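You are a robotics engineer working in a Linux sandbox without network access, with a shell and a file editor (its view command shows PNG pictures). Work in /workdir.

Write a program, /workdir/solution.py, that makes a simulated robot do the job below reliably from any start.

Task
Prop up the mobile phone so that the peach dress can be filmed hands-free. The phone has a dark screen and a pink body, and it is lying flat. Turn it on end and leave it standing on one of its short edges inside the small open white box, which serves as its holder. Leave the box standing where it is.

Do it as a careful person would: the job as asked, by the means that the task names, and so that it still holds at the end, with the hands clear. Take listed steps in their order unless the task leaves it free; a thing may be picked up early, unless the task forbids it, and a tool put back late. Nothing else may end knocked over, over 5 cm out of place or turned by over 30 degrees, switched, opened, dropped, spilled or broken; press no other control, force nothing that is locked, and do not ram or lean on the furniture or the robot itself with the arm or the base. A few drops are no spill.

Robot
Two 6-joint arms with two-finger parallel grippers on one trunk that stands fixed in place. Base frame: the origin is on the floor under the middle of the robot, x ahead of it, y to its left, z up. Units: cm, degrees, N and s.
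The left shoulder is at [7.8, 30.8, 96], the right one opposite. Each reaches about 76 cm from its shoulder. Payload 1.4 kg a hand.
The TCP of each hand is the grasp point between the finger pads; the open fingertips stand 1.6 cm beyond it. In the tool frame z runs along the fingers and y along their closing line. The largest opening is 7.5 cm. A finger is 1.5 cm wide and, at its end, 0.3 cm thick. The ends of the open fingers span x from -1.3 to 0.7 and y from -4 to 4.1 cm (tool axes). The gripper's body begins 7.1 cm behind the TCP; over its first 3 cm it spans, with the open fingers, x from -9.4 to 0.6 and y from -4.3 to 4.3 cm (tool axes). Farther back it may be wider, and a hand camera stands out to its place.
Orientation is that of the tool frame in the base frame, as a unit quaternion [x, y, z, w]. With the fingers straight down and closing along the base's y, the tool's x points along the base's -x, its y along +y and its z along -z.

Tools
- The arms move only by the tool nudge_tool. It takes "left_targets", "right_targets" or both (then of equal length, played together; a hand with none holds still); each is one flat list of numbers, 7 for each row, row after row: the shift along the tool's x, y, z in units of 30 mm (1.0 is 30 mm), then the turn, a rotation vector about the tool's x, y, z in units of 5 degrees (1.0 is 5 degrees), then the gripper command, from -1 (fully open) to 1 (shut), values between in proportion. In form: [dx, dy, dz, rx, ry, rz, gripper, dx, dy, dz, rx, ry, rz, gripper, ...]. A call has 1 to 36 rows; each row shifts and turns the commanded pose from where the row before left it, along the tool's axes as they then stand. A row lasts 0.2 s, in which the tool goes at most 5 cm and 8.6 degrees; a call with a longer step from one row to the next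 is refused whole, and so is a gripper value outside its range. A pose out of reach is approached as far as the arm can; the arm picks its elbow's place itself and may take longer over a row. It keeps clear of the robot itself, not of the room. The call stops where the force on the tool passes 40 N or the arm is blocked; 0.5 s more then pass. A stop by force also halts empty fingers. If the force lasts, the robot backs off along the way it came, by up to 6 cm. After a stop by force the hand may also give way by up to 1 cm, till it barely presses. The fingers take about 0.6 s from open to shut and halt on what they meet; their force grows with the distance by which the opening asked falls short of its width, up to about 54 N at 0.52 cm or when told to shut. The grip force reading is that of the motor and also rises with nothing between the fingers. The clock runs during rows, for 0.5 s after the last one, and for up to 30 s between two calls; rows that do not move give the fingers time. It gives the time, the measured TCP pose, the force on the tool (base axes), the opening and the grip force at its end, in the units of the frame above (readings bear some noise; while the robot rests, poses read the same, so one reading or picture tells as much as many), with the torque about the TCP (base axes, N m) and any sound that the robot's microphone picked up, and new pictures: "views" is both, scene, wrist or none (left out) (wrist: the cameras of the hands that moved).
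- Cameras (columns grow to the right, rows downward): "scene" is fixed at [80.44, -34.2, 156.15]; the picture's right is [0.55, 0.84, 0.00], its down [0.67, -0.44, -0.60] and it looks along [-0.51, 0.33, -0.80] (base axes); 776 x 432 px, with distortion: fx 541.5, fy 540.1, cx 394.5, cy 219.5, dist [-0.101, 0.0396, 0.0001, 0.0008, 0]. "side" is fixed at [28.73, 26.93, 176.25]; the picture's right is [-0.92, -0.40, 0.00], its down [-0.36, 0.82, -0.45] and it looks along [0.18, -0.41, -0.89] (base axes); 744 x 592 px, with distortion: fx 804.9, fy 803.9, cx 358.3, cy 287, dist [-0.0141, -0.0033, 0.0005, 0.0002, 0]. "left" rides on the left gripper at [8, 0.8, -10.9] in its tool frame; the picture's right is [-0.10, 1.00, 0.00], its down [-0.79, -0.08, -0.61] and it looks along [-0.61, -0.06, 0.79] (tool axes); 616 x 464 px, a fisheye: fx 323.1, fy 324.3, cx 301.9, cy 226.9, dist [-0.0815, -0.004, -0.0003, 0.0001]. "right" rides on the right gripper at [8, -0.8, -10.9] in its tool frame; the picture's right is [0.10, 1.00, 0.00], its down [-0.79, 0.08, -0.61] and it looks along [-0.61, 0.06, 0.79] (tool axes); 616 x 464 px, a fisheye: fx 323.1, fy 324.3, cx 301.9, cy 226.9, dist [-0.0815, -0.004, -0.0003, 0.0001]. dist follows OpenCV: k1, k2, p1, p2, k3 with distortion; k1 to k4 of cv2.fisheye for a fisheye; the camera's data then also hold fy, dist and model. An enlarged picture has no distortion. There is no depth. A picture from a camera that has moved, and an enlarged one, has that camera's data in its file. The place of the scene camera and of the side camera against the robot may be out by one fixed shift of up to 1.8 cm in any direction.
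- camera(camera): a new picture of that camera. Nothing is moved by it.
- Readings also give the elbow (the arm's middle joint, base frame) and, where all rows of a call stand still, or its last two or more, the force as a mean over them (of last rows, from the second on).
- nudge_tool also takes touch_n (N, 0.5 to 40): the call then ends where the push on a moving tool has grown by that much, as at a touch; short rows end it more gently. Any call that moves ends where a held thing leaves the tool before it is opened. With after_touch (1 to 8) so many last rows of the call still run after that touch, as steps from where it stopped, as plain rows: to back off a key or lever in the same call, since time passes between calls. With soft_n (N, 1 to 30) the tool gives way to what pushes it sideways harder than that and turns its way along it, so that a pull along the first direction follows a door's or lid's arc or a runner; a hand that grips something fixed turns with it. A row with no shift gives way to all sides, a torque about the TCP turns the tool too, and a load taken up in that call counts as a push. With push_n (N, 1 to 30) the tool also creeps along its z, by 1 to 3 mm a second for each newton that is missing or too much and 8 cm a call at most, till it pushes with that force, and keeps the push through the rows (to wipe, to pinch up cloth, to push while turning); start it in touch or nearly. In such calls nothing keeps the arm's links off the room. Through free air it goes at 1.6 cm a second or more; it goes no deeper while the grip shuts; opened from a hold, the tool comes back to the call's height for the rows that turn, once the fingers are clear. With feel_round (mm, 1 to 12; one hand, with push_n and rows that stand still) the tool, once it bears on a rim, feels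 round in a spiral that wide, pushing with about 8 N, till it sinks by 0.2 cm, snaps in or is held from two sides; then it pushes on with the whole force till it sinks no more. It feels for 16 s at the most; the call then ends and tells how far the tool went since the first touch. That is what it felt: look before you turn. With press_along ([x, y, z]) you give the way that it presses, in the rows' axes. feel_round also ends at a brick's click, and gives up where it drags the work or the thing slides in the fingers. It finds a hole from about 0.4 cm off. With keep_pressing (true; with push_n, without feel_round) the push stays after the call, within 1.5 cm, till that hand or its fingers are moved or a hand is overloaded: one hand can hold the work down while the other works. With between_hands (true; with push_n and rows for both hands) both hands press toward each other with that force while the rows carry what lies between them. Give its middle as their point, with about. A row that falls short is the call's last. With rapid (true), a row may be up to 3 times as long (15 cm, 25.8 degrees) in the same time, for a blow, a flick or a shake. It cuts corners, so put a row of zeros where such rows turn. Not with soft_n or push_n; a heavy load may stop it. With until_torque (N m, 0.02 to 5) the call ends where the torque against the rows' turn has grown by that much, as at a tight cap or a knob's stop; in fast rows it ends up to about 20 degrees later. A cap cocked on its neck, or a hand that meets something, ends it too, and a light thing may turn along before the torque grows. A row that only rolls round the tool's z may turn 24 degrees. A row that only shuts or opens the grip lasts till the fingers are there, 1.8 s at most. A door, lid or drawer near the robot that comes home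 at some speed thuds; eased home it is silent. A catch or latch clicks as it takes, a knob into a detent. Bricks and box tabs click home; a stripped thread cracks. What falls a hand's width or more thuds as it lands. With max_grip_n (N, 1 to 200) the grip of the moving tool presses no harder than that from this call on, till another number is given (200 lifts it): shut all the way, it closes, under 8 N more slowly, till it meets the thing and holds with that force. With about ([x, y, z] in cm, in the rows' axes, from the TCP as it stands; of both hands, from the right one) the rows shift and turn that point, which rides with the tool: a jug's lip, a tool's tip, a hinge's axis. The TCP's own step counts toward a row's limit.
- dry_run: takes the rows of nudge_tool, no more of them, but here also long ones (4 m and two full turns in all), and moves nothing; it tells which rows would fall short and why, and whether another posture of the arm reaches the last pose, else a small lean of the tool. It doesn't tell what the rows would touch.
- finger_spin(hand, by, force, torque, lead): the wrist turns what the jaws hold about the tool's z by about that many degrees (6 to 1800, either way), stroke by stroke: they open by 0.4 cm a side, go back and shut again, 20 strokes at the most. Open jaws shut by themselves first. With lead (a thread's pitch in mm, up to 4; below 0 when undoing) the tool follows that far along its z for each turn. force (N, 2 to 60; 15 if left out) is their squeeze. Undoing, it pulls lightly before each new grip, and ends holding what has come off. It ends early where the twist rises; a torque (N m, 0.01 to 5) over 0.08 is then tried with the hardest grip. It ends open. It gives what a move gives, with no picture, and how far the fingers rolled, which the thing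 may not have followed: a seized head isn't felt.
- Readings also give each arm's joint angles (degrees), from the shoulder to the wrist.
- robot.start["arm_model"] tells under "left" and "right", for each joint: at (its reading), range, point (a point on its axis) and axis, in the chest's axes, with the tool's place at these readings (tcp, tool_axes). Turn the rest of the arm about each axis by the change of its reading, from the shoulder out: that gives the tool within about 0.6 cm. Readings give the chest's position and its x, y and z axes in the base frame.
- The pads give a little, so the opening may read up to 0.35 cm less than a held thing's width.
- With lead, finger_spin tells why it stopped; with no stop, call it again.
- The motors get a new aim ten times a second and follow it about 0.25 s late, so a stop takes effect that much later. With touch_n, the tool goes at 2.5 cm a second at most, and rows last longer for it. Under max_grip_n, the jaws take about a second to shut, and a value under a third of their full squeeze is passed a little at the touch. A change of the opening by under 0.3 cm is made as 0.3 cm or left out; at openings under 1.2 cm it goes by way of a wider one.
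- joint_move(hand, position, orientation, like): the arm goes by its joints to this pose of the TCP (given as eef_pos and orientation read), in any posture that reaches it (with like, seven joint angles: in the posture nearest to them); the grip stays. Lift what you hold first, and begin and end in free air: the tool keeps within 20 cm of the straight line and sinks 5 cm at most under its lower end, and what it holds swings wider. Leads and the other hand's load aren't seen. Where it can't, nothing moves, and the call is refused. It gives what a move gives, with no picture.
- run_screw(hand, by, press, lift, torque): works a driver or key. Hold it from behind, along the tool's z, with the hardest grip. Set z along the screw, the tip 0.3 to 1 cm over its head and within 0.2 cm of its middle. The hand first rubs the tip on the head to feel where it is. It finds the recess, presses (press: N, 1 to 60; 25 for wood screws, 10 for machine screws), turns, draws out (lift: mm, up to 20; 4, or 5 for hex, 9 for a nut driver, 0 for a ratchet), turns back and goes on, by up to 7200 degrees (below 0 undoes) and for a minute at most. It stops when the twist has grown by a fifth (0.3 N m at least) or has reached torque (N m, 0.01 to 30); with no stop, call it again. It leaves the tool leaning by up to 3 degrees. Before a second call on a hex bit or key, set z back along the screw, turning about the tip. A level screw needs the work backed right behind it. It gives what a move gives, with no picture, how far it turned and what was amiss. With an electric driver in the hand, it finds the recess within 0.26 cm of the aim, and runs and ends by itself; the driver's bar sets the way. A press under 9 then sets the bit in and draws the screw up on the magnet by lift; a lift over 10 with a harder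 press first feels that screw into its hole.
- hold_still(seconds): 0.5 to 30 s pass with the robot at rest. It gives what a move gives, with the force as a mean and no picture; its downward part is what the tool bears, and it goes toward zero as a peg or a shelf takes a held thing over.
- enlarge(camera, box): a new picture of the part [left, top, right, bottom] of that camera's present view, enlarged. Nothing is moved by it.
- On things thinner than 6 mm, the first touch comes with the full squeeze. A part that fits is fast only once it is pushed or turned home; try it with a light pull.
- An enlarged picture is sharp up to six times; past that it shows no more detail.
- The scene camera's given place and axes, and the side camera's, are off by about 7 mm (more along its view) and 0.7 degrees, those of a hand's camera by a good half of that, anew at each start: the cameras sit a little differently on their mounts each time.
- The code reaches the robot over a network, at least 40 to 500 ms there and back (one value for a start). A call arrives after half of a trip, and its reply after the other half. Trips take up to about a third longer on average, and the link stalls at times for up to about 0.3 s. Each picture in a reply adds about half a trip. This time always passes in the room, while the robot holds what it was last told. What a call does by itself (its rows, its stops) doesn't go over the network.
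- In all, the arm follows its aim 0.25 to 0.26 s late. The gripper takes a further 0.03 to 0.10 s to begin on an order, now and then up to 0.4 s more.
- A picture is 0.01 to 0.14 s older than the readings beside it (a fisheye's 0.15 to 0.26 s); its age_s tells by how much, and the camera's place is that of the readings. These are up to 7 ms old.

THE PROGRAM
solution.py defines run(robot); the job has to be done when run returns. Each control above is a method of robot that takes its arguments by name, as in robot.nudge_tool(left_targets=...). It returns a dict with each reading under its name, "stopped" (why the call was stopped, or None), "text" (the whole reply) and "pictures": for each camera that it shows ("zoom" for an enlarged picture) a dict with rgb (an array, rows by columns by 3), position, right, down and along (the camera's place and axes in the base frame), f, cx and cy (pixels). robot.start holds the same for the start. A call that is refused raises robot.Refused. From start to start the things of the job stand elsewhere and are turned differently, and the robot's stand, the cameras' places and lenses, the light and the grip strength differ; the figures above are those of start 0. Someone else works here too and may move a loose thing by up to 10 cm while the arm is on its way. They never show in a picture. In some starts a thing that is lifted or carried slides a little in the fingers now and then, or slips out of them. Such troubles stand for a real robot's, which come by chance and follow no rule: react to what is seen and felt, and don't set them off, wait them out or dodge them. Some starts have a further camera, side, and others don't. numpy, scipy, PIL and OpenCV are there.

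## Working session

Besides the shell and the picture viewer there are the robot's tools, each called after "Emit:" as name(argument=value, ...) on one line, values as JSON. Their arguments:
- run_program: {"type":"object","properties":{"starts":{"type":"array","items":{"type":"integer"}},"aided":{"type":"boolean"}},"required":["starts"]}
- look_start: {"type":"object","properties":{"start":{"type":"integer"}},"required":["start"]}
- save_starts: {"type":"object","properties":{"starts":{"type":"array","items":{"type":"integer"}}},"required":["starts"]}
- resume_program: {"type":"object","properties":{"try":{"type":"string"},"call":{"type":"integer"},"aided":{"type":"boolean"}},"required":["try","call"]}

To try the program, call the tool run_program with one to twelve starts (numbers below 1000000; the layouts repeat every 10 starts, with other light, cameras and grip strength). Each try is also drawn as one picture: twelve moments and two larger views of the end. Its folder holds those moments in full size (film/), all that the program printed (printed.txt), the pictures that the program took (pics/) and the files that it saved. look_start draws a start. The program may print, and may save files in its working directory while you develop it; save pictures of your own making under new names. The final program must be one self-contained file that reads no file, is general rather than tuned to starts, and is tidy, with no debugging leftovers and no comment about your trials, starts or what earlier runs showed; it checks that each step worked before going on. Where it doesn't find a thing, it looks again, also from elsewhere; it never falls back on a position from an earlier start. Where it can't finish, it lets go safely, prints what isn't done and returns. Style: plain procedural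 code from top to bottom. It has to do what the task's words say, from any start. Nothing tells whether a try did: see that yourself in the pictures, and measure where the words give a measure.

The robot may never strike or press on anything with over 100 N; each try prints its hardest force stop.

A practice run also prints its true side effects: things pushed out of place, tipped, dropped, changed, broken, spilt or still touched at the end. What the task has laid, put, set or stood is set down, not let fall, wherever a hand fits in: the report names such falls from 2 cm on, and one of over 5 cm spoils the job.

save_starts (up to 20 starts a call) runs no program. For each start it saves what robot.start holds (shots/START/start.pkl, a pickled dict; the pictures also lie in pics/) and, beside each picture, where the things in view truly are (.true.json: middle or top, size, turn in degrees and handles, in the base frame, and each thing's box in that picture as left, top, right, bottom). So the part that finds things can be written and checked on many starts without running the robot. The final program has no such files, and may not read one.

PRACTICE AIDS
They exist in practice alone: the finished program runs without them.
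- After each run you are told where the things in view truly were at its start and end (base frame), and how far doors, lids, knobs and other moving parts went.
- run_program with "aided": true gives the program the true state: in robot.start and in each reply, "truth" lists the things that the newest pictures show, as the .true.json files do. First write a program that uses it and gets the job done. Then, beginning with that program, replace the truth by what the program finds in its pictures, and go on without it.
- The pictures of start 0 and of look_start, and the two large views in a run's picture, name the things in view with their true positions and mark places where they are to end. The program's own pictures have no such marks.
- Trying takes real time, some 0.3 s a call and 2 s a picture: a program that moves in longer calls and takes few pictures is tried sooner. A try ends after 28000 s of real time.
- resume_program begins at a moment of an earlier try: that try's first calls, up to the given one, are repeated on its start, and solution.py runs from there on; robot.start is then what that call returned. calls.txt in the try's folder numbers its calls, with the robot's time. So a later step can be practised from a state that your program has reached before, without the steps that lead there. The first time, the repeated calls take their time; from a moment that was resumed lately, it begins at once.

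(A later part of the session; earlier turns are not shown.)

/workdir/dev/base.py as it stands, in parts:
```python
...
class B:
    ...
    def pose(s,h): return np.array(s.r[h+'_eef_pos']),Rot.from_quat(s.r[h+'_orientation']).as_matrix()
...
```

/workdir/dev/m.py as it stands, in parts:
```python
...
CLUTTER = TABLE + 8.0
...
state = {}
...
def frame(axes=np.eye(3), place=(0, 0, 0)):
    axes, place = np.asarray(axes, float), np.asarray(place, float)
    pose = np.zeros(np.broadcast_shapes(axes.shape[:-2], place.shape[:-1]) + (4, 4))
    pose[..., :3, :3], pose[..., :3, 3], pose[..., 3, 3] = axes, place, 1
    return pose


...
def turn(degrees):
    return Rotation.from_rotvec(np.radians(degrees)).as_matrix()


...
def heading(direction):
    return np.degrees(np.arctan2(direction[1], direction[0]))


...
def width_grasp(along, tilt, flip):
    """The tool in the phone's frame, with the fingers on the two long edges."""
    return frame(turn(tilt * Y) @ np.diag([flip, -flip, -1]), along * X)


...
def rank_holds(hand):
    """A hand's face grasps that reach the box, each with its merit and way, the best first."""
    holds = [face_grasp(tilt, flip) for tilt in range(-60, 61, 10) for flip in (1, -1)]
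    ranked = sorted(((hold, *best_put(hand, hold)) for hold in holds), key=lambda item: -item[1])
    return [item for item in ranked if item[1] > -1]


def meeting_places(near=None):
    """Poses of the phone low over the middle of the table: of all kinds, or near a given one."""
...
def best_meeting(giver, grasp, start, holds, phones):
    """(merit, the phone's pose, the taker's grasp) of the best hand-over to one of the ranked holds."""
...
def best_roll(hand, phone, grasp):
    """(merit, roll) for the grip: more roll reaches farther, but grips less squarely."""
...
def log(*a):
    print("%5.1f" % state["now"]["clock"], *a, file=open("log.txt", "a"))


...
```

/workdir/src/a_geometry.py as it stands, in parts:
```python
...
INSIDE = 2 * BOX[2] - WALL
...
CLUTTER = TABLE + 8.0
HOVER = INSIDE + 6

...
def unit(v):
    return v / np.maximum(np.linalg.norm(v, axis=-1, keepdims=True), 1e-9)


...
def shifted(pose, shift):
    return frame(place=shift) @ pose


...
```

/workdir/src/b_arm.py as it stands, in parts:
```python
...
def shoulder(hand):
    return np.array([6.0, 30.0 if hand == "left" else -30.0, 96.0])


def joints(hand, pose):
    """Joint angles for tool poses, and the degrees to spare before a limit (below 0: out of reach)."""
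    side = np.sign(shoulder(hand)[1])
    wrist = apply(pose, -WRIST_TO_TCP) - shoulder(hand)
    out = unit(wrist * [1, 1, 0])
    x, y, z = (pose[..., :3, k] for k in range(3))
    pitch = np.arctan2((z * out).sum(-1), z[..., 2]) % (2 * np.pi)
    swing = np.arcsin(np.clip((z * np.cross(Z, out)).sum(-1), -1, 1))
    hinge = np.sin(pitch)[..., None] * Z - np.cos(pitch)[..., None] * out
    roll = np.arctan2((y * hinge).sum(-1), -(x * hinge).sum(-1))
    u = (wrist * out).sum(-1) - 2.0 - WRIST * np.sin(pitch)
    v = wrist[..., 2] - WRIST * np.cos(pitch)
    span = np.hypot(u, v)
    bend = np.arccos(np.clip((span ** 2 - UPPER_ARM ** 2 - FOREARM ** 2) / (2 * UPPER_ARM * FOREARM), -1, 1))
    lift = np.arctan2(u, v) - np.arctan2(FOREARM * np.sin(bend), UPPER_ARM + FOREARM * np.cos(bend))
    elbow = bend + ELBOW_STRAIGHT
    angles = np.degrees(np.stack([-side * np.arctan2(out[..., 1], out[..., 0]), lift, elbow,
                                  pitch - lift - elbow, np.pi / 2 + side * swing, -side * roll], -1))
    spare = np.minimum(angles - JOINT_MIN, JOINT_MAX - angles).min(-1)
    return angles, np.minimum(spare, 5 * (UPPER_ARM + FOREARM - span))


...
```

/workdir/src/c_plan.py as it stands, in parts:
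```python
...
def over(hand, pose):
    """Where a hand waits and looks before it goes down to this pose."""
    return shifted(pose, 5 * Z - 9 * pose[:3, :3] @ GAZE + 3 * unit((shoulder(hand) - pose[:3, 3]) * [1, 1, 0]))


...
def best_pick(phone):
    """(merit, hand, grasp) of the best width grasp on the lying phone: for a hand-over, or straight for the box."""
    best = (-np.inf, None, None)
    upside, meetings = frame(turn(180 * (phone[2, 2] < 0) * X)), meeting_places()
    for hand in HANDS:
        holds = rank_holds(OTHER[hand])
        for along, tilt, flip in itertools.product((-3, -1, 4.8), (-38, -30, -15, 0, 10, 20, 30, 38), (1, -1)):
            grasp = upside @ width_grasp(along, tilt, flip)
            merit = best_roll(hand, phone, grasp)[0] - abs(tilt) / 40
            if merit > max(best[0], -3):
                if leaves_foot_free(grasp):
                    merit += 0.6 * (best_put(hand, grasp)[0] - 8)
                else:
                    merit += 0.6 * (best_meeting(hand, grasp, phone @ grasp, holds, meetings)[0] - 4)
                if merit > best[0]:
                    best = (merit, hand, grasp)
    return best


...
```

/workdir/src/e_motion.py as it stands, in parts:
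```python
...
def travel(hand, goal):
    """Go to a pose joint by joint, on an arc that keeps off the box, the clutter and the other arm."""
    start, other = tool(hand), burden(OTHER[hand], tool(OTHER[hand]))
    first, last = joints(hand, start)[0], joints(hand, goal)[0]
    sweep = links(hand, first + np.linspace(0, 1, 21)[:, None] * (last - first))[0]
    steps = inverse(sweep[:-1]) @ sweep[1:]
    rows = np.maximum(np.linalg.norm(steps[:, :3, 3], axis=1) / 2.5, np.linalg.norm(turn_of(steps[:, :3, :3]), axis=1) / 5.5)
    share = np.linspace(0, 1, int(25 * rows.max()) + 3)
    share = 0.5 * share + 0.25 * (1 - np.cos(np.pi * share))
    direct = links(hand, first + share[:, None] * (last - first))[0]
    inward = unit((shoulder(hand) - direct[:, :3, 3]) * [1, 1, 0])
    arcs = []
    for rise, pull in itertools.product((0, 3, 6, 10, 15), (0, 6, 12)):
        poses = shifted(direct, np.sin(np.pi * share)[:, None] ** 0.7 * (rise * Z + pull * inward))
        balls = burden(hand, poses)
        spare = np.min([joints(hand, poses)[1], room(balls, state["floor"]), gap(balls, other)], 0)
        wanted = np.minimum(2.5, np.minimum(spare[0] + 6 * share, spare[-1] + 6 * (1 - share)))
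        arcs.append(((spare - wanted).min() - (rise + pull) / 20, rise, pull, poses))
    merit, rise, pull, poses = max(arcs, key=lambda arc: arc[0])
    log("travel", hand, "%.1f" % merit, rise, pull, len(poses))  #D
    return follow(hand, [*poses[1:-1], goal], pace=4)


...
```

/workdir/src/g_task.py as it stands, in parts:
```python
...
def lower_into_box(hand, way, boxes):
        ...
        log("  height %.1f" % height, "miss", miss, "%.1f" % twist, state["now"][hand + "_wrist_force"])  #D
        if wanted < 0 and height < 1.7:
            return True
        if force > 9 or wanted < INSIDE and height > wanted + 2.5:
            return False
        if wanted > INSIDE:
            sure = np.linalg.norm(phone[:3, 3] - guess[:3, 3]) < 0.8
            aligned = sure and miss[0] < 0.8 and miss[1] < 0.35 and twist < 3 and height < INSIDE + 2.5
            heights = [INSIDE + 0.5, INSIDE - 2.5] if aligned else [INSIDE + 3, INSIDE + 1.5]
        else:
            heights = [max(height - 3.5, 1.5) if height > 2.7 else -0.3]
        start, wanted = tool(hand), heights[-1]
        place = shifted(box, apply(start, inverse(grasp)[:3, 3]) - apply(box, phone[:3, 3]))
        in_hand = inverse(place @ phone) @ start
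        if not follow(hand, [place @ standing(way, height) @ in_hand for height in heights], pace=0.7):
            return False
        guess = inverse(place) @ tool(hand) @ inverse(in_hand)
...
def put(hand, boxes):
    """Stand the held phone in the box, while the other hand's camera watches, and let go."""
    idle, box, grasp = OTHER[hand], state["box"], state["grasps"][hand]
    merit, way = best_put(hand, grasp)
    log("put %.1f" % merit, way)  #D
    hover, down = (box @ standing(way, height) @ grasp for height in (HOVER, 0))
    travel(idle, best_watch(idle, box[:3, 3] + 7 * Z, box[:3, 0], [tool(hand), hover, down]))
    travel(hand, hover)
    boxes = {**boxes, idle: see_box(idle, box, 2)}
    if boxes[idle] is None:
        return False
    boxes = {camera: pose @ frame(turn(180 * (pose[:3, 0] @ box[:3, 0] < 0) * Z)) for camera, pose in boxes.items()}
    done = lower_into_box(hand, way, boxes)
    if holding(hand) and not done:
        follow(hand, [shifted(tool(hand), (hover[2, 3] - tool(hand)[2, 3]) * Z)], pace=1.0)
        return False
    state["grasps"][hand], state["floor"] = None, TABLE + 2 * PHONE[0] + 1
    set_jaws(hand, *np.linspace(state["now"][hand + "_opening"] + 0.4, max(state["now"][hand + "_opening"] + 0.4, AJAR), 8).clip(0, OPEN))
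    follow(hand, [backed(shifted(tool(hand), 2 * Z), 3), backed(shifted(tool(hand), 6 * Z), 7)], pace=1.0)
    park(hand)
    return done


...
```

```bash
cd /workdir/dev && cat > plan1.py <<'E'
from m import *
import m,time,json,glob
np.set_printoptions(precision=1,suppress=True,linewidth=220)
LAY=[(54,6,44.9,-25.6,-177),(49,1,40.9,-21.1,166),(54,6,44.9,-18.2,-76),(54,11,52.6,-9.2,-81),(59,11,52.8,-6.4,109),(54,11,47.6,-2.8,105),(54,1,49.1,-30.4,26),(49,6,48.8,-18.8,75),(54,6,46.2,-22.1,-3),(49,1,48,-16.5,113)]
def layout(k):
    phone=frame(turn(90*Z),[*LAY[k][:2],84.6]);box=frame(turn(LAY[k][4]*Z),[*LAY[k][2:4],84.85])
    state.update(dress=np.array([82,42,80]),front=max(phone[0,3]-8,44),box=box,raised=True,floor=CLUTTER)
    return phone
if __name__=='__main__':
  for k in range(10):
    phone=layout(k);M=meeting_places();H=rank_holds('right');print(k,' '.join('%d/%d:%.1f%s'%(heading(-h[:3,2]).round(),h[2,1],mm,w) for h,mm,w in H[:7]))
    for along in (-3,-1):
      o=''
      for tilt in (0,10,20,30,38):
        g=width_grasp(along,tilt,1);mer,roll=best_roll('left',phone,g)
        if mer>-1:
            mm,mp,h=best_meeting('left',g,phone@g,H,M)
            o+=' | t%d r%d p%.1f m%.1f h%d'%(tilt,roll,mer,mm,heading(-h[:3,2]).round() if h is not None else 0)
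      print('   ',along,o)
E
python3 plan1.py
```

```text
0 -50/-1:1.1(-12, 9) -40/-1:1.0(-12, 9) -30/-1:0.6(-12, 9) -60/-1:0.4(-12, 9) 50/1:0.4(168, -9) 40/1:0.3(168, -9) -50/1:0.1(-12, 9)
    -3  | t10 r18 p0.8 m-1.4 h50 | t20 r15 p2.0 m-1.4 h40 | t30 r8 p2.5 m-1.3 h50 | t38 r4 p2.7 m-1.4 h50
    -1  | t10 r18 p1.8 m-1.4 h50 | t20 r12 p2.2 m-1.4 h40 | t30 r8 p2.5 m-1.4 h50 | t38 r4 p2.7 m-1.4 h50
1 -50/1:3.9(0, 4) -40/-1:3.9(0, 4) -60/1:3.8(0, 4) -40/1:3.5(0, 9) -30/-1:3.5(0, 9) 40/1:3.2(180, -4) 50/-1:3.2(180, -4)
    -3  | t10 r18 p1.8 m1.6 h40 | t20 r8 p2.3 m1.5 h40 | t30 r4 p2.7 m1.0 h40 | t38 r0 p3.0 m0.9 h40
    -1  | t0 r18 p-0.2 m1.5 h40 | t10 r12 p2.0 m1.6 h40 | t20 r8 p2.5 m1.6 h40 | t30 r0 p3.0 m1.5 h40 | t38 r0 p3.0 m1.5 h40
2 30/-1:4.0(0, -4) 40/-1:4.0(0, -4) 50/-1:4.0(0, -4) 60/-1:3.9(0, -4) -50/1:3.2(180, -4) -40/1:3.2(180, -4) -30/1:3.2(180, -4)
    -3  | t10 r18 p0.8 m1.1 h-40 | t20 r15 p2.0 m0.8 h40 | t30 r8 p2.5 m0.1 h60 | t38 r4 p2.7 m-0.2 h60
    -1  | t10 r18 p1.8 m1.1 h-40 | t20 r12 p2.2 m1.2 h50 | t30 r8 p2.5 m0.7 h60 | t38 r4 p2.7 m0.4 h60
3 50/-1:4.0(0, -4) 60/-1:3.9(0, -4) 40/-1:3.5(0, 9) -50/1:3.2(180, -4) -60/1:3.1(180, -4) -40/1:2.8(180, -9)
    -3  | t0 r18 p1.5 m1.0 h-50 | t10 r12 p2.2 m0.9 h-50 | t20 r8 p2.5 m0.3 h50 | t30 r4 p2.7 m0.0 h60 | t38 r0 p2.9 m-0.3 h60
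    -1  | t0 r15 p2.0 m1.0 h-50 | t10 r12 p2.2 m0.9 h-50 | t20 r8 p2.5 m1.1 h50 | t30 r4 p2.7 m0.6 h60 | t38 r0 p3.0 m0.3 h60
4 50/-1:4.0(180, -4) 60/-1:3.9(180, -4) -50/1:3.2(0, -4) -60/1:3.1(0, -4) 40/-1:1.6(168, 9) -40/1:0.9(-12, -9)
    -3  | t20 r18 p0.7 m0.1 h-60 | t30 r15 p1.9 m-0.1 h60 | t38 r15 p2.0 m-0.5 h60
    -1  | t10 r18 p-0.8 m0.9 h-50 | t20 r18 p1.8 m0.1 h-60 | t30 r15 p2.0 m0.6 h60 | t38 r12 p2.2 m0.2 h60
5 50/-1:4.0(180, -4) 40/-1:3.9(180, 4) 60/-1:3.9(180, -4) -50/1:3.2(0, -4) -40/1:3.2(0, -4) -60/1:3.1(0, -4)
    -3  | t10 r8 p0.0 m1.0 h-40 | t20 r8 p2.0 m0.6 h40 | t30 r4 p2.7 m0.0 h60 | t38 r0 p2.9 m-0.3 h60
    -1  | t0 r12 p-0.3 m1.0 h-50 | t10 r8 p1.4 m1.0 h-40 | t20 r8 p2.5 m1.1 h50 | t30 r4 p2.7 m0.6 h60 | t38 r0 p3.0 m0.3 h60
6 60/-1:3.8(180, 4) 50/-1:3.6(192, -4) 30/1:3.5(180, 9) 40/1:3.5(180, 9) 40/-1:3.5(180, 9) 50/1:3.1(180, 4) 30/-1:3.1(192, 9)
    -3  | t20 r18 p0.2 m1.4 h40 | t30 r15 p2.0 m1.1 h50 | t38 r12 p2.2 m1.1 h50
    -1  | t20 r18 p1.8 m1.4 h40 | t30 r12 p2.2 m1.4 h40 | t38 r8 p2.5 m1.4 h40
7 40/-1:4.0(180, -4) 50/-1:4.0(180, -4) 60/-1:3.9(180, -4) 30/-1:3.6(180, 4) -50/1:3.2(0, -4) -40/1:3.2(0, -4) -60/1:3.1(0, -4)
    -3  | t0 r15 p2.0 m1.0 h-40 | t10 r8 p2.5 m1.1 h-40 | t20 r4 p2.7 m1.4 h50 | t30 r0 p3.0 m0.0 h60 | t38 r0 p3.0 m-0.2 h60
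    -1  | t0 r12 p2.2 m1.0 h-40 | t10 r4 p2.5 m1.0 h-40 | t20 r0 p3.0 m1.6 h60 | t30 r0 p3.0 m0.6 h60 | t38 r0 p3.0 m0.3 h60
8 -60/1:3.4(168, 4) -50/1:3.1(168, 9) -40/1:3.1(168, 9) -40/-1:3.1(168, 9) -30/-1:3.1(168, 9) -50/-1:2.8(168, 4) 60/-1:2.7(-12, -4)
    -3  | t10 r18 p0.8 m0.8 h-40 | t20 r15 p2.0 m0.7 h40 | t30 r8 p2.5 m0.4 h50 | t38 r4 p2.7 m0.4 h50
    -1  | t10 r18 p1.8 m0.8 h-40 | t20 r12 p2.2 m0.7 h40 | t30 r8 p2.5 m0.7 h40 | t38 r4 p2.7 m0.7 h40
9 30/-1:4.0(180, -4) 40/-1:4.0(180, -4) 50/-1:4.0(180, -4) 60/-1:3.9(180, -4) -50/1:3.2(0, -4) -40/1:3.2(0, -4) -30/1:3.1(0, 4)
    -3  | t10 r18 p1.8 m1.1 h-40 | t20 r8 p2.3 m1.6 h50 | t30 r4 p2.7 m0.2 h60 | t38 r0 p3.0 m-0.0 h60
    -1  | t0 r18 p-0.2 m1.1 h-40 | t10 r12 p2.0 m1.1 h-40 | t20 r8 p2.5 m1.8 h60 | t30 r0 p3.0 m0.8 h60 | t38 r0 p3.0 m0.5 h60
```

```bash
cd /workdir && python3 - <<'E'
p='src/c_plan.py';s=open(p).read()
s=s.replace("(-38, -30, -15, 0, 10, 20, 30, 38)","(-38, -30, -20, -10, 0, 10, 20, 30, 38)").replace("- abs(tilt) / 40","- (tilt / 30) ** 2")
open(p,'w').write(s)
p='src/a_geometry.py';s=open(p).read()
s=s.replace("HOVER = INSIDE + 6","HOVER = INSIDE + 3")
open(p,'w').write(s)
p='src/g_task.py';s=open(p).read()
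s=s.replace('''for height in (HOVER, 0))
''','''for height in (HOVER, 0))
    hover = shifted(hover, 3 * Z + 3 * inward(hand, hover))
''')
s=s.replace("[INSIDE + 3, INSIDE + 1.5]","[HOVER, INSIDE + 1.5]")
open(p,'w').write(s)
p='src/c_plan.py';s=open(p).read()
s=s.replace("3 * unit((shoulder(hand) - pose[:3, 3]) * [1, 1, 0]))","3 * inward(hand, pose))")
open(p,'w').write(s)
p='src/b_arm.py';s=open(p).read()
s=s.replace('''def joints(hand''','''def inward(hand, poses):
    """The level direction from these poses toward the hand's shoulder."""
    return unit((shoulder(hand) - poses[..., :3, 3]) * [1, 1, 0])


def joints(hand''',1)
open(p,'w').write(s)
p='src/e_motion.py';s=open(p).read()
s=s.replace("    inward = unit((shoulder(hand) - direct[:, :3, 3]) * [1, 1, 0])\n","").replace("pull * inward)","pull * inward(hand, direct))")
open(p,'w').write(s)
E
./build.sh && cd dev && python3 plan1.py | head -3 && python3 off1.py 0 10 | sed 's/\[.*\] \[/[/'
```

```text
1048 /workdir/final.py
0 -40/-1:3.1(-12, 9) -30/-1:3.0(-12, 9) -40/1:2.6(-12, 9) -50/1:2.6(-12, 9) -50/-1:2.5(-12, 9) 40/1:2.4(168, -9) -20/0:2.3(-12, 9)
    -3  | t10 r18 p0.8 m0.6 h40 | t20 r15 p2.0 m0.7 h40 | t30 r8 p2.5 m0.2 h40 | t38 r4 p2.7 m0.1 h50
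    -1  | t10 r18 p1.8 m0.5 h40 | t20 r12 p2.2 m0.7 h40 | t30 r8 p2.5 m0.7 h40 | t38 r4 p2.7 m0.7 h40
0 [54.71  6.5  84.6 ] 90.0 -0.2 left -1.0 20.0 12 3.1 0.7
1 [48.49  1.61 84.6 ] 90.0 0.9 right -3.0 -20.0 4 3.2 1.1
2 [52.36  5.39 84.6 ] 90.0 0.6 left -1.0 20.0 8 3.2 0.6
3 [55.17 11.32 84.6 ] 90.0 0.3 left -1.0 10.0 12 3.2 0.6
4 [59.55 11.12 84.6 ] 89.0 -1.2 left -1.0 30.0 15 2.9 0.7
5 [54.1  10.06 84.6 ] 91.0 0.2 left -1.0 20.0 8 3.1 0.7
6 [53.53  1.5  84.6 ] 90.0 0.3 left -1.0 20.0 15 3.1 0.8
7 [51.8   5.21 84.6 ] 90.0 0.6 left -1.0 20.0 8 3.0 0.6
8 [54.11  8.01 84.6 ] 90.0 0.2 left -1.0 10.0 15 3.1 0.9
9 [47.96  1.84 84.6 ] 90.0 0.9 left -1.0 20.0 4 3.0 0.6
```

Emit:
run_program(starts=[23,24,26,30,31,32], aided=true)

```text
start 23: the program ran to its end; ended at 128 s after 86 calls; force stops 0; side effects: none; picture: runs/014_start23/film.png
truly, at the start (base frame, cm): phone middle [54.0, 11.0, 84.6], turned -90.0 degrees; small gift box top [52.6, -9.2, 80.3], turned -81.0 degrees; small gift box middle [52.6, -9.2, 84.8], turned -81.0 degrees; glasses case lid middle [54.0, 11.0, 83.5], turned to -0.0 degrees (shut 0.0, open 105.0); record key middle [54.0, 5.2, 85.2], slid to -0.0 (shut 0.0, open 0.2); glasses case middle [54.0, 11.0, 81.0], turned -90.0 degrees; tape dispenser middle [52.0, -36.0, 83.6], turned -90.0 degrees
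truly, at the end (base frame, cm): phone middle [53.1, -10.2, 87.8], turned -83.0 degrees; tape dispenser middle [52.0, -36.0, 83.6], turned -90.0 degrees; glasses case lid middle [54.1, 11.0, 83.5], turned to -0.0 degrees (shut 0.0, open 105.0); small gift box middle [52.6, -9.2, 84.8], turned -81.0 degrees; glasses case middle [54.1, 11.0, 81.0], turned -90.0 degrees
truly, parts that move: glasses case lid turns from 0 (shut) to 105 (open) degrees: -0 at the start, -0 to -0 on the way, -0 at the end; record key slides from 0 (shut) to 2 (open) mm: -0 at the start, -0 to -0 on the way, -0 at the end; third bench drawer slides from 0 (shut) to 340 (open) mm: -0 at the start, -0 to -0 on the way, -0 at the end; second bench drawer slides from 0 (shut) to 340 (open) mm: 0 at the start, 0 to 0 on the way, 0 at the end
The phone stands in the box.

start 24: the program ran to its end; ended at 316 s after 174 calls; force stops 0; side effects: none; picture: runs/014_start24/film.png
truly, at the start (base frame, cm): phone middle [59.0, 11.0, 84.6], turned -90.0 degrees; small gift box top [52.8, -6.4, 80.3], turned 109.0 degrees; small gift box middle [52.8, -6.4, 84.8], turned 109.0 degrees; record key middle [59.0, 5.2, 85.2], slid to -0.0 (shut 0.0, open 0.2); tape dispenser middle [57.0, -36.0, 83.6], turned -90.0 degrees; glasses case lid middle [59.0, 11.0, 83.5], turned to -0.0 degrees (shut 0.0, open 105.0); glasses case middle [59.0, 11.0, 81.0], turned -90.0 degrees
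truly, at the end (base frame, cm): phone middle [59.8, 28.2, 80.5], turned -30.0 degrees; small gift box top [52.8, -6.4, 80.3], turned 109.0 degrees; tape dispenser middle [57.0, -36.0, 83.6], turned -90.0 degrees; small gift box middle [52.8, -6.4, 84.8], turned 109.0 degrees; record key middle [64.9, 25.3, 81.1], slid to -0.0 (shut 0.0, open 0.2)
truly, parts that move: record key slides from 0 (shut) to 2 (open) mm: -0 at the start, -0 to -0 on the way, -0 at the end; glasses case lid turns from 0 (shut) to 105 (open) degrees: -0 at the start, -0 to -0 on the way, -0 at the end; second bench drawer slides from 0 (shut) to 340 (open) mm: 0 at the start, 0 to 0 on the way, 0 at the end; third bench drawer slides from 0 (shut) to 340 (open) mm: -0 at the start, -0 to -0 on the way, -0 at the end
failed at 52
failed at 89
failed at 126
failed at 211
failed at 247
failed at 310

start 26: the program ran to its end; ended at 119 s after 84 calls; force stops 0; side effects: none; picture: runs/014_start26/film.png
truly, at the start (base frame, cm): phone middle [54.0, 1.0, 84.6], turned -90.0 degrees; small gift box top [49.1, -30.4, 80.3], turned 26.0 degrees; small gift box middle [49.1, -30.4, 84.8], turned 26.0 degrees; record key middle [54.0, -4.8, 85.2], slid to -0.0 (shut 0.0, open 0.2); tape dispenser middle [52.0, -46.0, 83.6], turned -90.0 degrees; glasses case lid middle [54.0, 1.0, 83.5], turned to -0.0 degrees (shut 0.0, open 105.0); glasses case middle [54.0, 1.0, 81.0], turned -90.0 degrees; polish dauber middle [72.0, -23.0, 83.7], turned -90.0 degrees; second bench drawer middle [60.8, 34.2, 67.3], slid to 0.0 (shut 0.0, open 34.0); third bench drawer middle [60.8, -16.3, 67.3], slid to -0.0 (shut 0.0, open 34.0)
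truly, at the end (base frame, cm): phone middle [47.5, -31.7, 87.8], turned 26.0 degrees; small gift box top [49.1, -30.4, 80.3], turned 26.0 degrees; record key middle [47.6, -31.7, 82.0], slid to -0.0 (shut 0.0, open 0.2); small gift box middle [49.1, -30.4, 84.8], turned 26.0 degrees; tape dispenser middle [52.0, -46.0, 83.6], turned -90.0 degrees
truly, parts that move: record key slides from 0 (shut) to 2 (open) mm: -0 at the start, -0 to -0 on the way, -0 at the end; glasses case lid turns from 0 (shut) to 105 (open) degrees: -0 at the start, -0 to -0 on the way, -0 at the end; second bench drawer slides from 0 (shut) to 340 (open) mm: 0 at the start, 0 to 0 on the way, 0 at the end; third bench drawer slides from 0 (shut) to 340 (open) mm: -0 at the start, -0 to -0 on the way, -0 at the end
The phone stands in the box.

start 30: the program ran to its end; ended at 120 s after 87 calls; force stops 0; side effects: none; picture: runs/014_start30/film.png
truly, at the start (base frame, cm): phone middle [54.0, 6.0, 84.6], turned -90.0 degrees; small gift box top [44.9, -25.6, 80.3], turned -177.0 degrees; small gift box middle [44.9, -25.6, 84.8], turned -177.0 degrees; record key middle [54.0, 0.2, 85.2], slid to -0.0 (shut 0.0, open 0.2); tape dispenser middle [52.0, -41.0, 83.6], turned -90.0 degrees; glasses case lid middle [54.0, 6.0, 83.5], turned to -0.0 degrees (shut 0.0, open 105.0); glasses case middle [54.0, 6.0, 81.0], turned -90.0 degrees
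truly, at the end (base frame, cm): phone middle [43.7, -25.6, 87.8], turned -9.0 degrees; small gift box top [44.9, -25.6, 80.3], turned -177.0 degrees; small gift box middle [44.9, -25.6, 84.8], turned -177.0 degrees; tape dispenser middle [52.0, -41.0, 83.6], turned -90.0 degrees; glasses case lid middle [54.1, 6.1, 83.5], turned to -0.0 degrees (shut 0.0, open 105.0)
truly, parts that move: record key slides from 0 (shut) to 2 (open) mm: -0 at the start, -0 to -0 on the way, -0 at the end; glasses case lid turns from 0 (shut) to 105 (open) degrees: -0 at the start, -0 to -0 on the way, -0 at the end; second bench drawer slides from 0 (shut) to 340 (open) mm: 0 at the start, 0 to 0 on the way, 0 at the end; third bench drawer slides from 0 (shut) to 340 (open) mm: -0 at the start, -0 to -0 on the way, -0 at the end
The phone stands in the box.

start 31: the program ran to its end; ended at 52 s after 36 calls; force stops 0; side effects: phone is still touched; picture: runs/014_start31/film.png
truly, at the start (base frame, cm): phone middle [49.0, 1.0, 84.6], turned -90.0 degrees; small gift box top [40.9, -21.1, 80.3], turned 166.0 degrees; small gift box middle [40.9, -21.1, 84.8], turned 166.0 degrees; record key middle [49.0, -4.8, 85.2], slid to -0.0 (shut 0.0, open 0.2); glasses case lid middle [49.0, 1.0, 83.5], turned to -0.0 degrees (shut 0.0, open 105.0); tape dispenser middle [47.0, -46.0, 83.6], turned -90.0 degrees; glasses case middle [49.0, 1.0, 81.0], turned -90.0 degrees; polish dauber middle [67.0, -23.0, 83.7], turned -90.0 degrees; third bench drawer middle [55.8, -16.3, 67.3], slid to -0.0 (shut 0.0, open 34.0); polish lid middle [68.0, -14.0, 81.5], turned -90.0 degrees; polish tin middle [68.0, -14.0, 80.8], turned -90.0 degrees; second bench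 drawer middle [55.8, 34.2, 67.3], slid to 0.0 (shut 0.0, open 34.0)
truly, at the end (base frame, cm): phone middle [47.6, -8.3, 92.8], turned -86.0 degrees; small gift box top [40.9, -21.1, 80.3], turned 166.0 degrees; record key middle [48.0, -14.0, 93.6], slid to -0.0 (shut 0.0, open 0.2); small gift box middle [40.9, -21.1, 84.8], turned 166.0 degrees; glasses case lid middle [49.6, 1.1, 83.5], turned to -0.0 degrees (shut 0.0, open 105.0); glasses case middle [49.6, 1.1, 81.0], turned -87.0 degrees; polish lid middle [68.0, -14.0, 81.5], turned -90.0 degrees; polish tin middle [68.0, -14.0, 80.8], turned -90.0 degrees; polish dauber middle [67.0, -23.0, 83.7], turned -90.0 degrees; third bench drawer middle [55.8, -16.3, 67.3], slid to -0.0 (shut 0.0, open 34.0); shoe brush middle [77.5, -20.0, 82.0], turned -85.0 degrees; tape dispenser middle [47.0, -46.0, 83.6], turned -90.0 degrees; second bench drawer middle [55.8, 34.2, 67.3], slid to 0.0 (shut 0.0, open 34.0)
truly, parts that move: record key slides from 0 (shut) to 2 (open) mm: -0 at the start, -0 to -0 on the way, -0 at the end; glasses case lid turns from 0 (shut) to 105 (open) degrees: -0 at the start, -0 to -0 on the way, -0 at the end; third bench drawer slides from 0 (shut) to 340 (open) mm: -0 at the start, -0 to -0 on the way, -0 at the end; second bench drawer slides from 0 (shut) to 340 (open) mm: 0 at the start, 0 to 0 on the way, 0 at the end
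not found

start 32: the program ran to its end; ended at 270 s after 169 calls; force stops 0; side effects: none; picture: runs/014_start32/film.png
truly, at the start (base frame, cm): phone middle [54.0, 6.0, 84.6], turned -90.0 degrees; small gift box top [44.9, -18.2, 80.3], turned -76.0 degrees; small gift box middle [44.9, -18.2, 84.8], turned -76.0 degrees; record key middle [54.0, 0.2, 85.2], slid to -0.0 (shut 0.0, open 0.2); glasses case lid middle [54.0, 6.0, 83.5], turned to -0.0 degrees (shut 0.0, open 105.0); glasses case middle [54.0, 6.0, 81.0], turned -90.0 degrees; tape dispenser middle [52.0, -41.0, 83.6], turned -90.0 degrees; third bench drawer middle [60.8, -11.3, 67.3], slid to -0.0 (shut 0.0, open 34.0)
truly, at the end (base frame, cm): phone middle [45.8, -19.1, 87.8], turned -106.0 degrees; small gift box top [44.9, -18.2, 80.3], turned -76.0 degrees; small gift box middle [44.9, -18.2, 84.8], turned -76.0 degrees; tape dispenser middle [52.0, -41.0, 83.6], turned -90.0 degrees; record key middle [45.7, -18.6, 82.0], slid to -0.0 (shut 0.0, open 0.2); glasses case lid middle [53.5, 6.1, 83.5], turned to -0.0 degrees (shut 0.0, open 105.0)
truly, parts that move: record key slides from 0 (shut) to 2 (open) mm: -0 at the start, -0 to -0 on the way, -0 at the end; glasses case lid turns from 0 (shut) to 105 (open) degrees: -0 at the start, -0 to -0 on the way, -0 at the end; third bench drawer slides from 0 (shut) to 340 (open) mm: -0 at the start, -0 to -0 on the way, -0 at the end; second bench drawer slides from 0 (shut) to 340 (open) mm: 0 at the start, 0 to 0 on the way, 0 at the end
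failed at 40
failed at 87
failed at 130
The phone stands in the box.
```

```bash
cd /workdir && cat > lg.sh <<'E'
#!/bin/bash
# lg.sh run t0 t1 : compact log between two clock times
awk -v a=${2:-0} -v b=${3:-9999} '$1+0>=a && $1+0<=b' /workdir/runs/$1/log.txt | grep -v "${X:- reg}" | awk '/ see /{printf "[%s] ", $4; next} / box (scene|side)/{printf "{%s %s} ", $3, $4; next} {print}' | sed 's/np.float64//g; s/  */ /g' | cut -c1-${W:-150}
E
./lg.sh 014_start24 0 130
```

```text
 0.0 TRUE phone [59.0, 11.0, 84.6] -90.0 0
 0.0 TRUE small gift box [52.8, -6.4, 84.8] 109.0 0
 0.0 TRUE glasses case [59.0, 11.0, 81.0] -90.0 0
{scene 0.72} {side 0.78} 0.0 phone scene 0.50 [58.66 11.56 82.47] [-0. -0. 1.] 91.0 [0.78 0.09]
 0.0 phone side 0.56 [58.35 11.68 83.84] [ 0.02 -0. 1. ] 90.0 [1.06 0.02]
 0.0 plan -1.0 left [-1. 0. 0.] [ 0.94 0. -0.34]
 0.0 travel right 3.2 0 0 16
 12.9 travel left 1.1 0 0 27
 19.4 still moving [-0.08 -0.11 0.02]
 19.4 mount left 0.79 [ 0.36 0. -0.41] [-0.03 -0.13 0.01]
 19.4 still moving [-0.08 -0.12 0.02]
[0.49] 19.4 roll ((0.5127858119212618), 18)
 19.4 tips [ 4.53 7.48 10.37] along -9.54 spare 35 [-3.8, 0.8, -1.3]
 24.4 still moving [-0.12 -0.08 0. ]
[0.53] 24.4 tips [1.33 1.09 3.57] along 0.61 spare 14 [-0.9, 0.6, 2.1]
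 27.6 still moving [-0.07 -0.09 0.01]
[0.44] 27.6 tips [ 1.89 -1.96 0.34] along 0.38 spare 15 [-2.8, 0.9, 0.7]
 30.6 still moving [-0.1 -0.09 -0.03]
 30.6 TRUE phone [59.5, 11.0, 84.6] -88.0 0
[0.46] 30.6 tips [ 0.8 -2.06 0.21] along 0.39 spare 4 [6.1, -3.0, 1.0]
 33.1 still moving [-0.08 -0.08 0.15]
 33.1 TRUE phone [61.8, 11.0, 84.6] -78.0 0
 33.1 TRUE glasses case [60.7, 10.8, 81.0] -83.0 0
[0.08] 35.3 still moving [-0.13 -0.08 -0.38]
[0.51] 35.3 roll ((-6.521221172725895), 18)
 35.3 tips [ 1.77 -0.08 2.22] along -0.60 spare -0 [-4.0, 0.6, 1.5]
 37.5 still moving [-0.12 -0.06 -0.68]
[0.55] 37.5 tips [1.39 0.16 2.21] along -0.30 spare -0 [-4.5, 1.5, 2.5]
 39.6 still moving [-0.3 0.01 -1.03]
[0.57] 39.6 tips [0.66 1.9 4.12] along 0.11 spare -0 [-3.1, 1.1, 3.6]
 42.4 still moving [-0.16 -0.04 -0.21]
[0.49] 42.4 tips [2.27 0.41 2.81] along -1.19 spare 6 [9.8, -3.6, 1.7]
 45.3 still moving [-0.06 -0.05 -1.39]
[0.19] 47.3 still moving [-0.03 -0.08 0.13]
[0.50] 47.3 roll ((-6.501865811824155), 18)
 47.3 tips [1.66 4.3 7.12] along -0.66 spare -0 [3.7, -1.8, -0.9]
 49.4 still moving [-0.09 -0.11 -0.21]
[0.05] 51.6 FAILED
 51.6 travel left -0.1 0 0 27
{scene 0.71} {side 0.77} 58.1 phone scene 0.49 [61.45 11.62 82.54] [ 0. -0. 1.] 102.0 [0.9 0.04]
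 58.1 phone side 0.56 [61.12 11.66 83.83] [0.01 0. 1. ] 102.0 [1.16 0.02]
 58.1 plan -1.4 left [-1. 0. 0.] [ 0.87 0. -0.5 ]
 66.9 travel left 0.0 0 0 24
 72.8 still moving [-0.06 -0.1 0.04]
 72.8 mount left 0.76 [ 0.01 -0.01 -0. ] [-0.02 -0.1 -0.02]
 72.8 still moving [-0.05 -0.09 0.05]
[0.47] 72.8 roll ((-0.7518594519225084), 18)
 72.8 tips [3.42 6.85 9.76] along -11.31 spare 39 [-4.5, 0.5, -1.0]
 78.0 still moving [-0.05 -0.09 0. ]
[0.51] 78.0 tips [1.79 1.09 3.55] along 0.39 spare 12 [-3.2, 1.2, 1.7]
 81.2 still moving [-0.03 -0.09 0.04]
[0.46] 81.2 tips [ 2. -2.1 0.18] along 0.21 spare 9 [-1.3, 0.1, 0.9]
 83.8 still moving [-0.28 -0.03 -0.77]
 83.8 TRUE phone [63.6, 11.1, 84.6] -68.0 0
 83.8 TRUE glasses case [61.8, 10.8, 81.0] -77.0 0
[0.08] 88.8 still moving [-0.14 -0.09 -0.1 ]
[0.04] 88.8 FAILED
 88.8 travel left 0.1 0 0 23
{scene 0.71} {side 0.77} 95.1 phone scene 0.50 [63.31 11.82 82.58] [-0. 0. 1.] 112.0 [0.8 0.03]
 95.1 phone side 0.56 [62.97 11.85 83.8 ] [ 0.02 -0. 1. ] 112.0 [1.22 0.02]
 95.1 plan -1.7 left [-1. 0. 0.] [ 0.79 0. -0.62]
103.7 travel left 0.0 0 0 22
109.2 still moving [-0.08 -0.11 0.05]
109.2 mount left 0.82 [-0.01 0.01 -0.01] [-0.04 -0.07 0. ]
109.2 still moving [-0.08 -0.12 0.05]
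[0.48] 109.2 roll ((-0.050569148549605814), 18)
109.2 tips [3.11 5.38 8.19] along -12.37 spare 52 [-4.6, 0.0, -0.5]
114.5 still moving [-0.06 -0.09 0.02]
[0.48] 114.5 tips [1.99 0.75 3.13] along 0.31 spare 13 [-3.0, 1.3, 0.2]
[0.42] 117.6 tips [ 1.94 -1.91 0.35] along 0.23 spare 11 [-13.4, 4.2, 0.3]
120.6 still moving [ 0.19 -0.16 0.94]
120.6 TRUE phone [65.0, 11.4, 84.6] -60.0 0
120.6 TRUE glasses case [63.3, 10.9, 81.0] -69.0 0
[0.09] 126.0 stopped left stopped in row 17 (left hand): the arm was blocked; the commanded pose is now the measured one
126.0 still moving [ 0.08 -0.12 0.16]
126.0 TRUE phone [56.0, 25.3, 80.5] -52.0 0
[0.11] 126.0 FAILED
126.0 travel left 0.0 0 0 22
```

```bash
cd /workdir && ./lg.sh 014_start32 0 90; echo; echo =====; ./lg.sh 014_start31 0 60
```

```text
 0.0 TRUE phone [54.0, 6.0, 84.6] -90.0 0
 0.0 TRUE small gift box [44.9, -18.2, 84.8] -76.0 0
 0.0 TRUE glasses case [54.0, 6.0, 81.0] -90.0 0
{scene 0.76} 0.0 phone scene 0.54 [55. 6.92 84.08] [-0. 0. 1.] 90.0 [0.67 0.05]
 0.0 phone side 0.47 [54.17 7.3 83.69] [-0.01 -0.01 1. ] 90.0 [0.8 0.04]
 0.0 plan -0.1 left [-1. 0. 0.] [ 0.98 0. -0.17]
 0.0 travel right 3.2 0 0 15
 10.8 travel left 2.2 0 0 26
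 17.1 still moving [-0.11 -0.08 -0.01]
 17.1 mount left 0.77 [ 0.21 -0.15 -0.76] [-0.04 0. 0.03]
 17.1 still moving [-0.11 -0.08 -0.01]
[0.45] 17.1 roll ((1.881549665965184), 15)
 17.1 tips [3.28 7.24 9.13] along -9.94 spare 32 [-4.8, 1.6, -2.2]
 21.7 still moving [-0.15 -0.07 -0.04]
[0.47] 21.7 tips [0.38 2.14 4.53] along 0.16 spare 24 [0.4, 1.8, 2.0]
 23.9 still moving [-0.11 -0.06 -0.03]
[0.48] 23.9 tips [1.01 0.49 2.75] along -0.18 spare 27 [-0.3, 0.7, 0.7]
 26.5 still moving [-0.13 -0.09 -0.02]
[0.46] 26.5 tips [ 0.64 -1.05 1.33] along 0.21 spare 30 [-0.7, 0.2, 1.6]
 28.6 still moving [-0.11 -0.08 0.02]
[0.45] 28.6 tips [ 0.99 -1.91 0.41] along 0.19 spare 30 [-2.2, 2.0, 0.4]
 31.0 still moving [-0.1 -0.09 -0.03]
[0.47] 31.0 tips [-0.02 -1.77 0.61] along 0.43 spare 26 [-5.4, 4.5, -0.3]
 33.6 still moving [-0.07 -0.08 0.03]
[0.46] 33.6 tips [ 0.08 -2.89 -0.62] along -0.01 spare 25 [-5.8, 2.4, 2.0]
 35.8 still moving [-0.14 -0.06 -0. ]
[0.44] 35.8 tips [-0.06 -2.86 -0.92] along -0.00 spare 20 [-5.3, 2.1, 1.9]
 37.8 shut 7.22
 40.3 stopped left stopped in row 9 (left hand): the held thing left the tool; the commanded pose is now the measured one
 40.3 FAILED
 40.3 travel left 0.0 0 0 28
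 46.9 TRUE phone [53.2, 7.9, 84.6] -90.0 0
{scene 0.76} {side 0.75} 46.9 phone scene 0.53 [54.13 8.68 83.87] [0. 0.01 1. ] 90.0 [0.8 0.03]
 46.9 phone side 0.46 [53.38 9.24 83.68] [-0.01 -0. 1. ] 90.0 [0.86 0.03]
 46.9 plan 0.3 left [-1. 0. 0.] [ 0.98 0. -0.17]
 55.2 travel left 2.2 0 0 24
 61.1 still moving [-0.08 -0.09 0.01]
 61.1 TRUE glasses case [54.4, 5.9, 81.0] -89.0 0
 61.1 mount left 0.78 [0. 0.01 0.03] [-0.06 -0.03 -0.01]
 61.1 still moving [-0.08 -0.09 0.01]
[0.45] 61.1 roll ((2.2), 12)
 61.1 tips [4.16 6.9 8.78] along -10.42 spare 35 [-4.1, 2.3, -0.7]
 65.8 still moving [-0.11 -0.07 -0.05]
[0.48] 65.8 tips [0.14 2.19 4.53] along 0.23 spare 30 [-1.1, 1.2, 0.8]
 68.0 still moving [-0.12 -0.09 -0.01]
[0.45] 68.0 tips [ 1.26 -0.48 1.69] along -0.17 spare 36 [3.1, -1.8, -0.8]
 70.3 still moving [-0.08 -0.07 -0.02]
[0.45] 70.3 tips [ 0.76 -1.11 1.28] along 0.18 spare 39 [3.1, -1.2, 0.9]
 72.7 still moving [-0.11 -0.07 -0. ]
[0.46] 72.7 tips [ 0.02 -0.42 2.07] along 0.55 spare 36 [-6.4, 3.4, -0.2]
[0.47] 75.1 tips [ 0.15 -1.52 0.85] along 0.00 spare 36 [-5.0, 2.7, -0.5]
 77.1 still moving [-0.09 -0.06 -0.02]
[0.47] 77.1 tips [ 0. -1.56 0.78] along -0.01 spare 34 [-6.6, 2.8, -0.1]
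 79.7 still moving [-0.11 -0.04 -0.01]
[0.45] 79.7 tips [-0.04 -3.15 -0.88] along -0.05 spare 33 [-6.1, 2.2, -0.2]
 81.6 still moving [-0.09 -0.08 0.03]
[0.45] 81.6 tips [-0.03 -3. -1.39] along -0.00 spare 23 [-6.6, 3.9, -1.1]
 83.6 shut 7.25
 86.6 stopped left stopped in row 10 (left hand): the held thing left the tool; the commanded pose is now the measured one
 86.6 FAILED
 86.6 travel left 0.0 0 0 26

=====
 0.0 TRUE phone [49.0, 1.0, 84.6] -90.0 0
 0.0 TRUE small gift box [40.9, -21.1, 84.8] 166.0 0
 0.0 TRUE glasses case [49.0, 1.0, 81.0] -90.0 0
{scene 0.74} {side 0.67} 0.0 phone scene 0.48 [48.08 2.7 83.35] [-0. -0.01 1. ] 90.0 [0.74 0.03]
 0.0 phone side 0.55 [48.66 0.85 84.26] [-0.01 -0. 1. ] 90.0 [0.92 0.04]
 0.0 plan 0.9 right [-3. 0. 0.] [-0.94 0. -0.34]
 0.0 travel left 3.2 0 0 5
 8.4 travel right 1.1 0 0 25
 14.3 still moving [0.11 0.03 0.03]
 14.3 mount right 0.88 [-0.04 -0.08 -0.14] [-0.27 -0.05 0.24]
 14.3 still moving [0.11 0.03 0.03]
[0.31] 14.3 roll ((2.7333333333333334), 4)
 14.3 tips [4.07 7.16 9.75] along 8.53 spare 46 [0.0, -0.7, 1.1]
 18.3 still moving [ 0.06 0.08 -0.02]
[0.29] 18.3 tips [1.19 1.13 3.48] along -0.26 spare 44 [0.5, -1.3, 2.1]
[0.25] 20.9 tips [ 1.46 -1.65 0.65] along -0.20 spare 47 [0.9, -0.4, 1.7]
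 23.2 still moving [0.1 0.08 0.01]
[0.28] 23.2 tips [ 0.22 -2.04 0.28] along -0.24 spare 42 [-4.9, -2.1, 0.7]
[0.29] 25.0 tips [-0.04 -1.94 0.29] along -0.16 spare 40 [-4.8, -2.8, -0.6]
 27.0 still moving [0.12 0.07 0.05]
 27.0 TRUE phone [49.5, 1.1, 84.6] -88.0 0
[0.28] 27.0 tips [ 0.13 -2.49 -0.15] along -0.17 spare 41 [-0.2, 0.3, 1.9]
 28.8 still moving [0.11 0.08 0.01]
 28.8 TRUE glasses case [49.5, 1.1, 81.0] -88.0 0
[0.30] 28.8 tips [ 0.17 -2.87 -0.56] along -0.09 spare 40 [-5.2, -2.3, 3.0]
 30.6 still moving [ 0.1 0.07 -0. ]
 30.6 TRUE phone [49.9, 1.2, 84.6] -87.0 0
[0.31] 30.6 tips [ 0.01 -3.31 -2.74] along 0.28 spare 13 [1.0, 1.3, 1.2]
 32.3 shut 7.24
 36.4 TRUE phone [47.6, -8.2, 92.8] -86.0 2
 36.4 travel left 3.0 0 0 19
 42.5 travel left 4.2 0 0 10
 46.2 still moving [ 0.05 -0.08 0.06]
 46.2 box left 0.31 [ 43.12 -31.42 84.87] [-2.29 -1.24 74.1 ] [ 0.19 -0.33 0.13]
 46.2 travel left 3.5 0 0 16
```

```bash
cd /workdir && X=' reg\|still' ./lg.sh 014_start32 86 200; grep -n '' runs/014_start32/calls.txt | sed -n '24,30p' | cut -c1-600; ls runs/014_start32/film
```

```text
 86.6 stopped left stopped in row 10 (left hand): the held thing left the tool; the commanded pose is now the measured one
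 86.6 FAILED
 86.6 travel left 0.0 0 0 26
 92.8 TRUE phone [52.5, 10.0, 84.6] -89.0 0
{scene 0.76} {side 0.75} 92.8 phone scene 0.54 [53.44 10.68 83.81] [0. 0.01 1. ] 92.0 [0.72 0.03]
 92.8 phone side 0.46 [52.72 11.28 83.67] [-0.01 -0. 1. ] 92.0 [0.89 0.03]
 92.8 plan 0.6 left [-1. 0. 0.] [ 0.98 0. -0.17]
101.3 travel left 2.2 0 0 23
106.9 TRUE glasses case [54.0, 6.0, 81.0] -88.0 0
106.9 mount left 0.77 [ 0.01 -0.01 -0.04] [-0.01 -0.03 -0.01]
[0.42] 106.9 roll ((2.466666666666667), 8)
106.9 tips [4.04 7.03 8.92] along -10.37 spare 37 [-3.0, 2.0, -0.5]
[0.48] 111.6 tips [0.24 2.1 4.45] along 0.45 spare 37 [0.0, 0.5, 2.2]
[0.45] 113.8 tips [ 1.27 -0.39 1.81] along -0.14 spare 44 [6.0, -2.8, 0.1]
[0.46] 116.2 tips [ 0.9 -1.02 1.3 ] along 0.18 spare 46 [1.4, -0.2, 0.5]
[0.45] 118.4 tips [ 0.76 -1.13 1.21] along 0.21 spare 46 [1.5, -1.0, 1.2]
[0.47] 120.7 tips [ 0.03 -1.06 1.33] along 0.23 spare 44 [-5.3, 1.7, -0.3]
[0.43] 123.5 tips [-0.08 -3.09 -0.82] along 0.20 spare 41 [-4.8, 1.7, 0.6]
125.7 TRUE phone [53.0, 10.1, 84.6] -87.0 0
[0.41] 125.7 tips [-0.03 -2.52 -1.41] along 0.10 spare 24 [-1.9, 0.2, -0.4]
127.7 shut 7.31
130.4 stopped left stopped in row 7 (left hand): the held thing left the tool; the commanded pose is now the measured one
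130.4 FAILED
130.4 travel left 0.0 0 0 26
136.7 TRUE phone [53.1, 11.0, 84.6] -88.0 0
{scene 0.76} {side 0.75} 136.7 phone scene 0.54 [54.02 11.7 83.84] [0. 0.01 1. ] 93.0 [0.77 0.02]
136.7 phone side 0.46 [53.3 12.28 83.66] [-0.01 0. 1. ] 92.0 [0.92 0.03]
136.7 plan 0.6 left [-1. 0. 0.] [ 0.98 0. -0.17]
145.2 travel left 2.2 0 0 23
150.8 TRUE glasses case [53.4, 6.1, 81.0] -85.0 0
150.8 mount left 0.78 [0.02 0. 0.02] [-0.02 -0.04 -0. ]
[0.43] 150.8 roll ((2.466666666666667), 8)
150.8 tips [4.15 7.26 9.11] along -10.22 spare 35 [-4.5, 2.6, -2.1]
[0.48] 155.4 tips [0.04 2.14 4.62] along 0.24 spare 38 [0.0, 0.3, 0.9]
[0.47] 157.7 tips [1.09 0.44 2.69] along -0.04 spare 42 [1.5, -0.9, 2.3]
[0.44] 160.3 tips [ 0.86 -1.15 1.15] along 0.20 spare 45 [-0.2, 0.6, 0.6]
[0.45] 162.6 tips [ 0.05 -1.37 0.95] along 0.45 spare 42 [-5.7, 2.5, -0.1]
[0.44] 165.4 tips [ 0.19 -2.75 -0.52] along 0.09 spare 42 [-6.3, 2.1, 0.9]
[0.41] 167.5 tips [-0.02 -2.87 -1.77] along 0.12 spare 24 [-7.0, 2.0, -0.8]
170.0 shut 7.27
174.4 TRUE phone [49.1, 18.8, 93.7] -87.0 2
{side 0.75} [0.41] 174.4 meeting 1.1 [47. 8.04 96.87] -50.0 1.0
174.4 travel left -0.1 3 0 40
188.6 TRUE phone [47.0, 8.9, 97.5] 64.0 56
[0.42] 188.6 peeks [(2.5, 20, 0), (2.2, 28, 0), (2.0, 20, 20)]
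188.6 travel right 1.5 3 0 35
197.2 mount right 0.54 [ 0.07 0.13 -0.18] [-0.09 0.01 0.08]
[0.27] 
24:24 36.1 s enlarge
25:25 37.8 s nudge_tool
26:26 40.3 s nudge_tool
27:27 46.9 s nudge_tool
28:28 47.3 s camera
29:29 47.7 s camera
30:30 48.6 s enlarge
00_0s.png
01_17s.png
02_47s.png
03_61s.png
04_80s.png
05_99s.png
06_121s.png
07_145s.png
08_174s.png
09_197s.png
10_236s.png
11_270s.png
```

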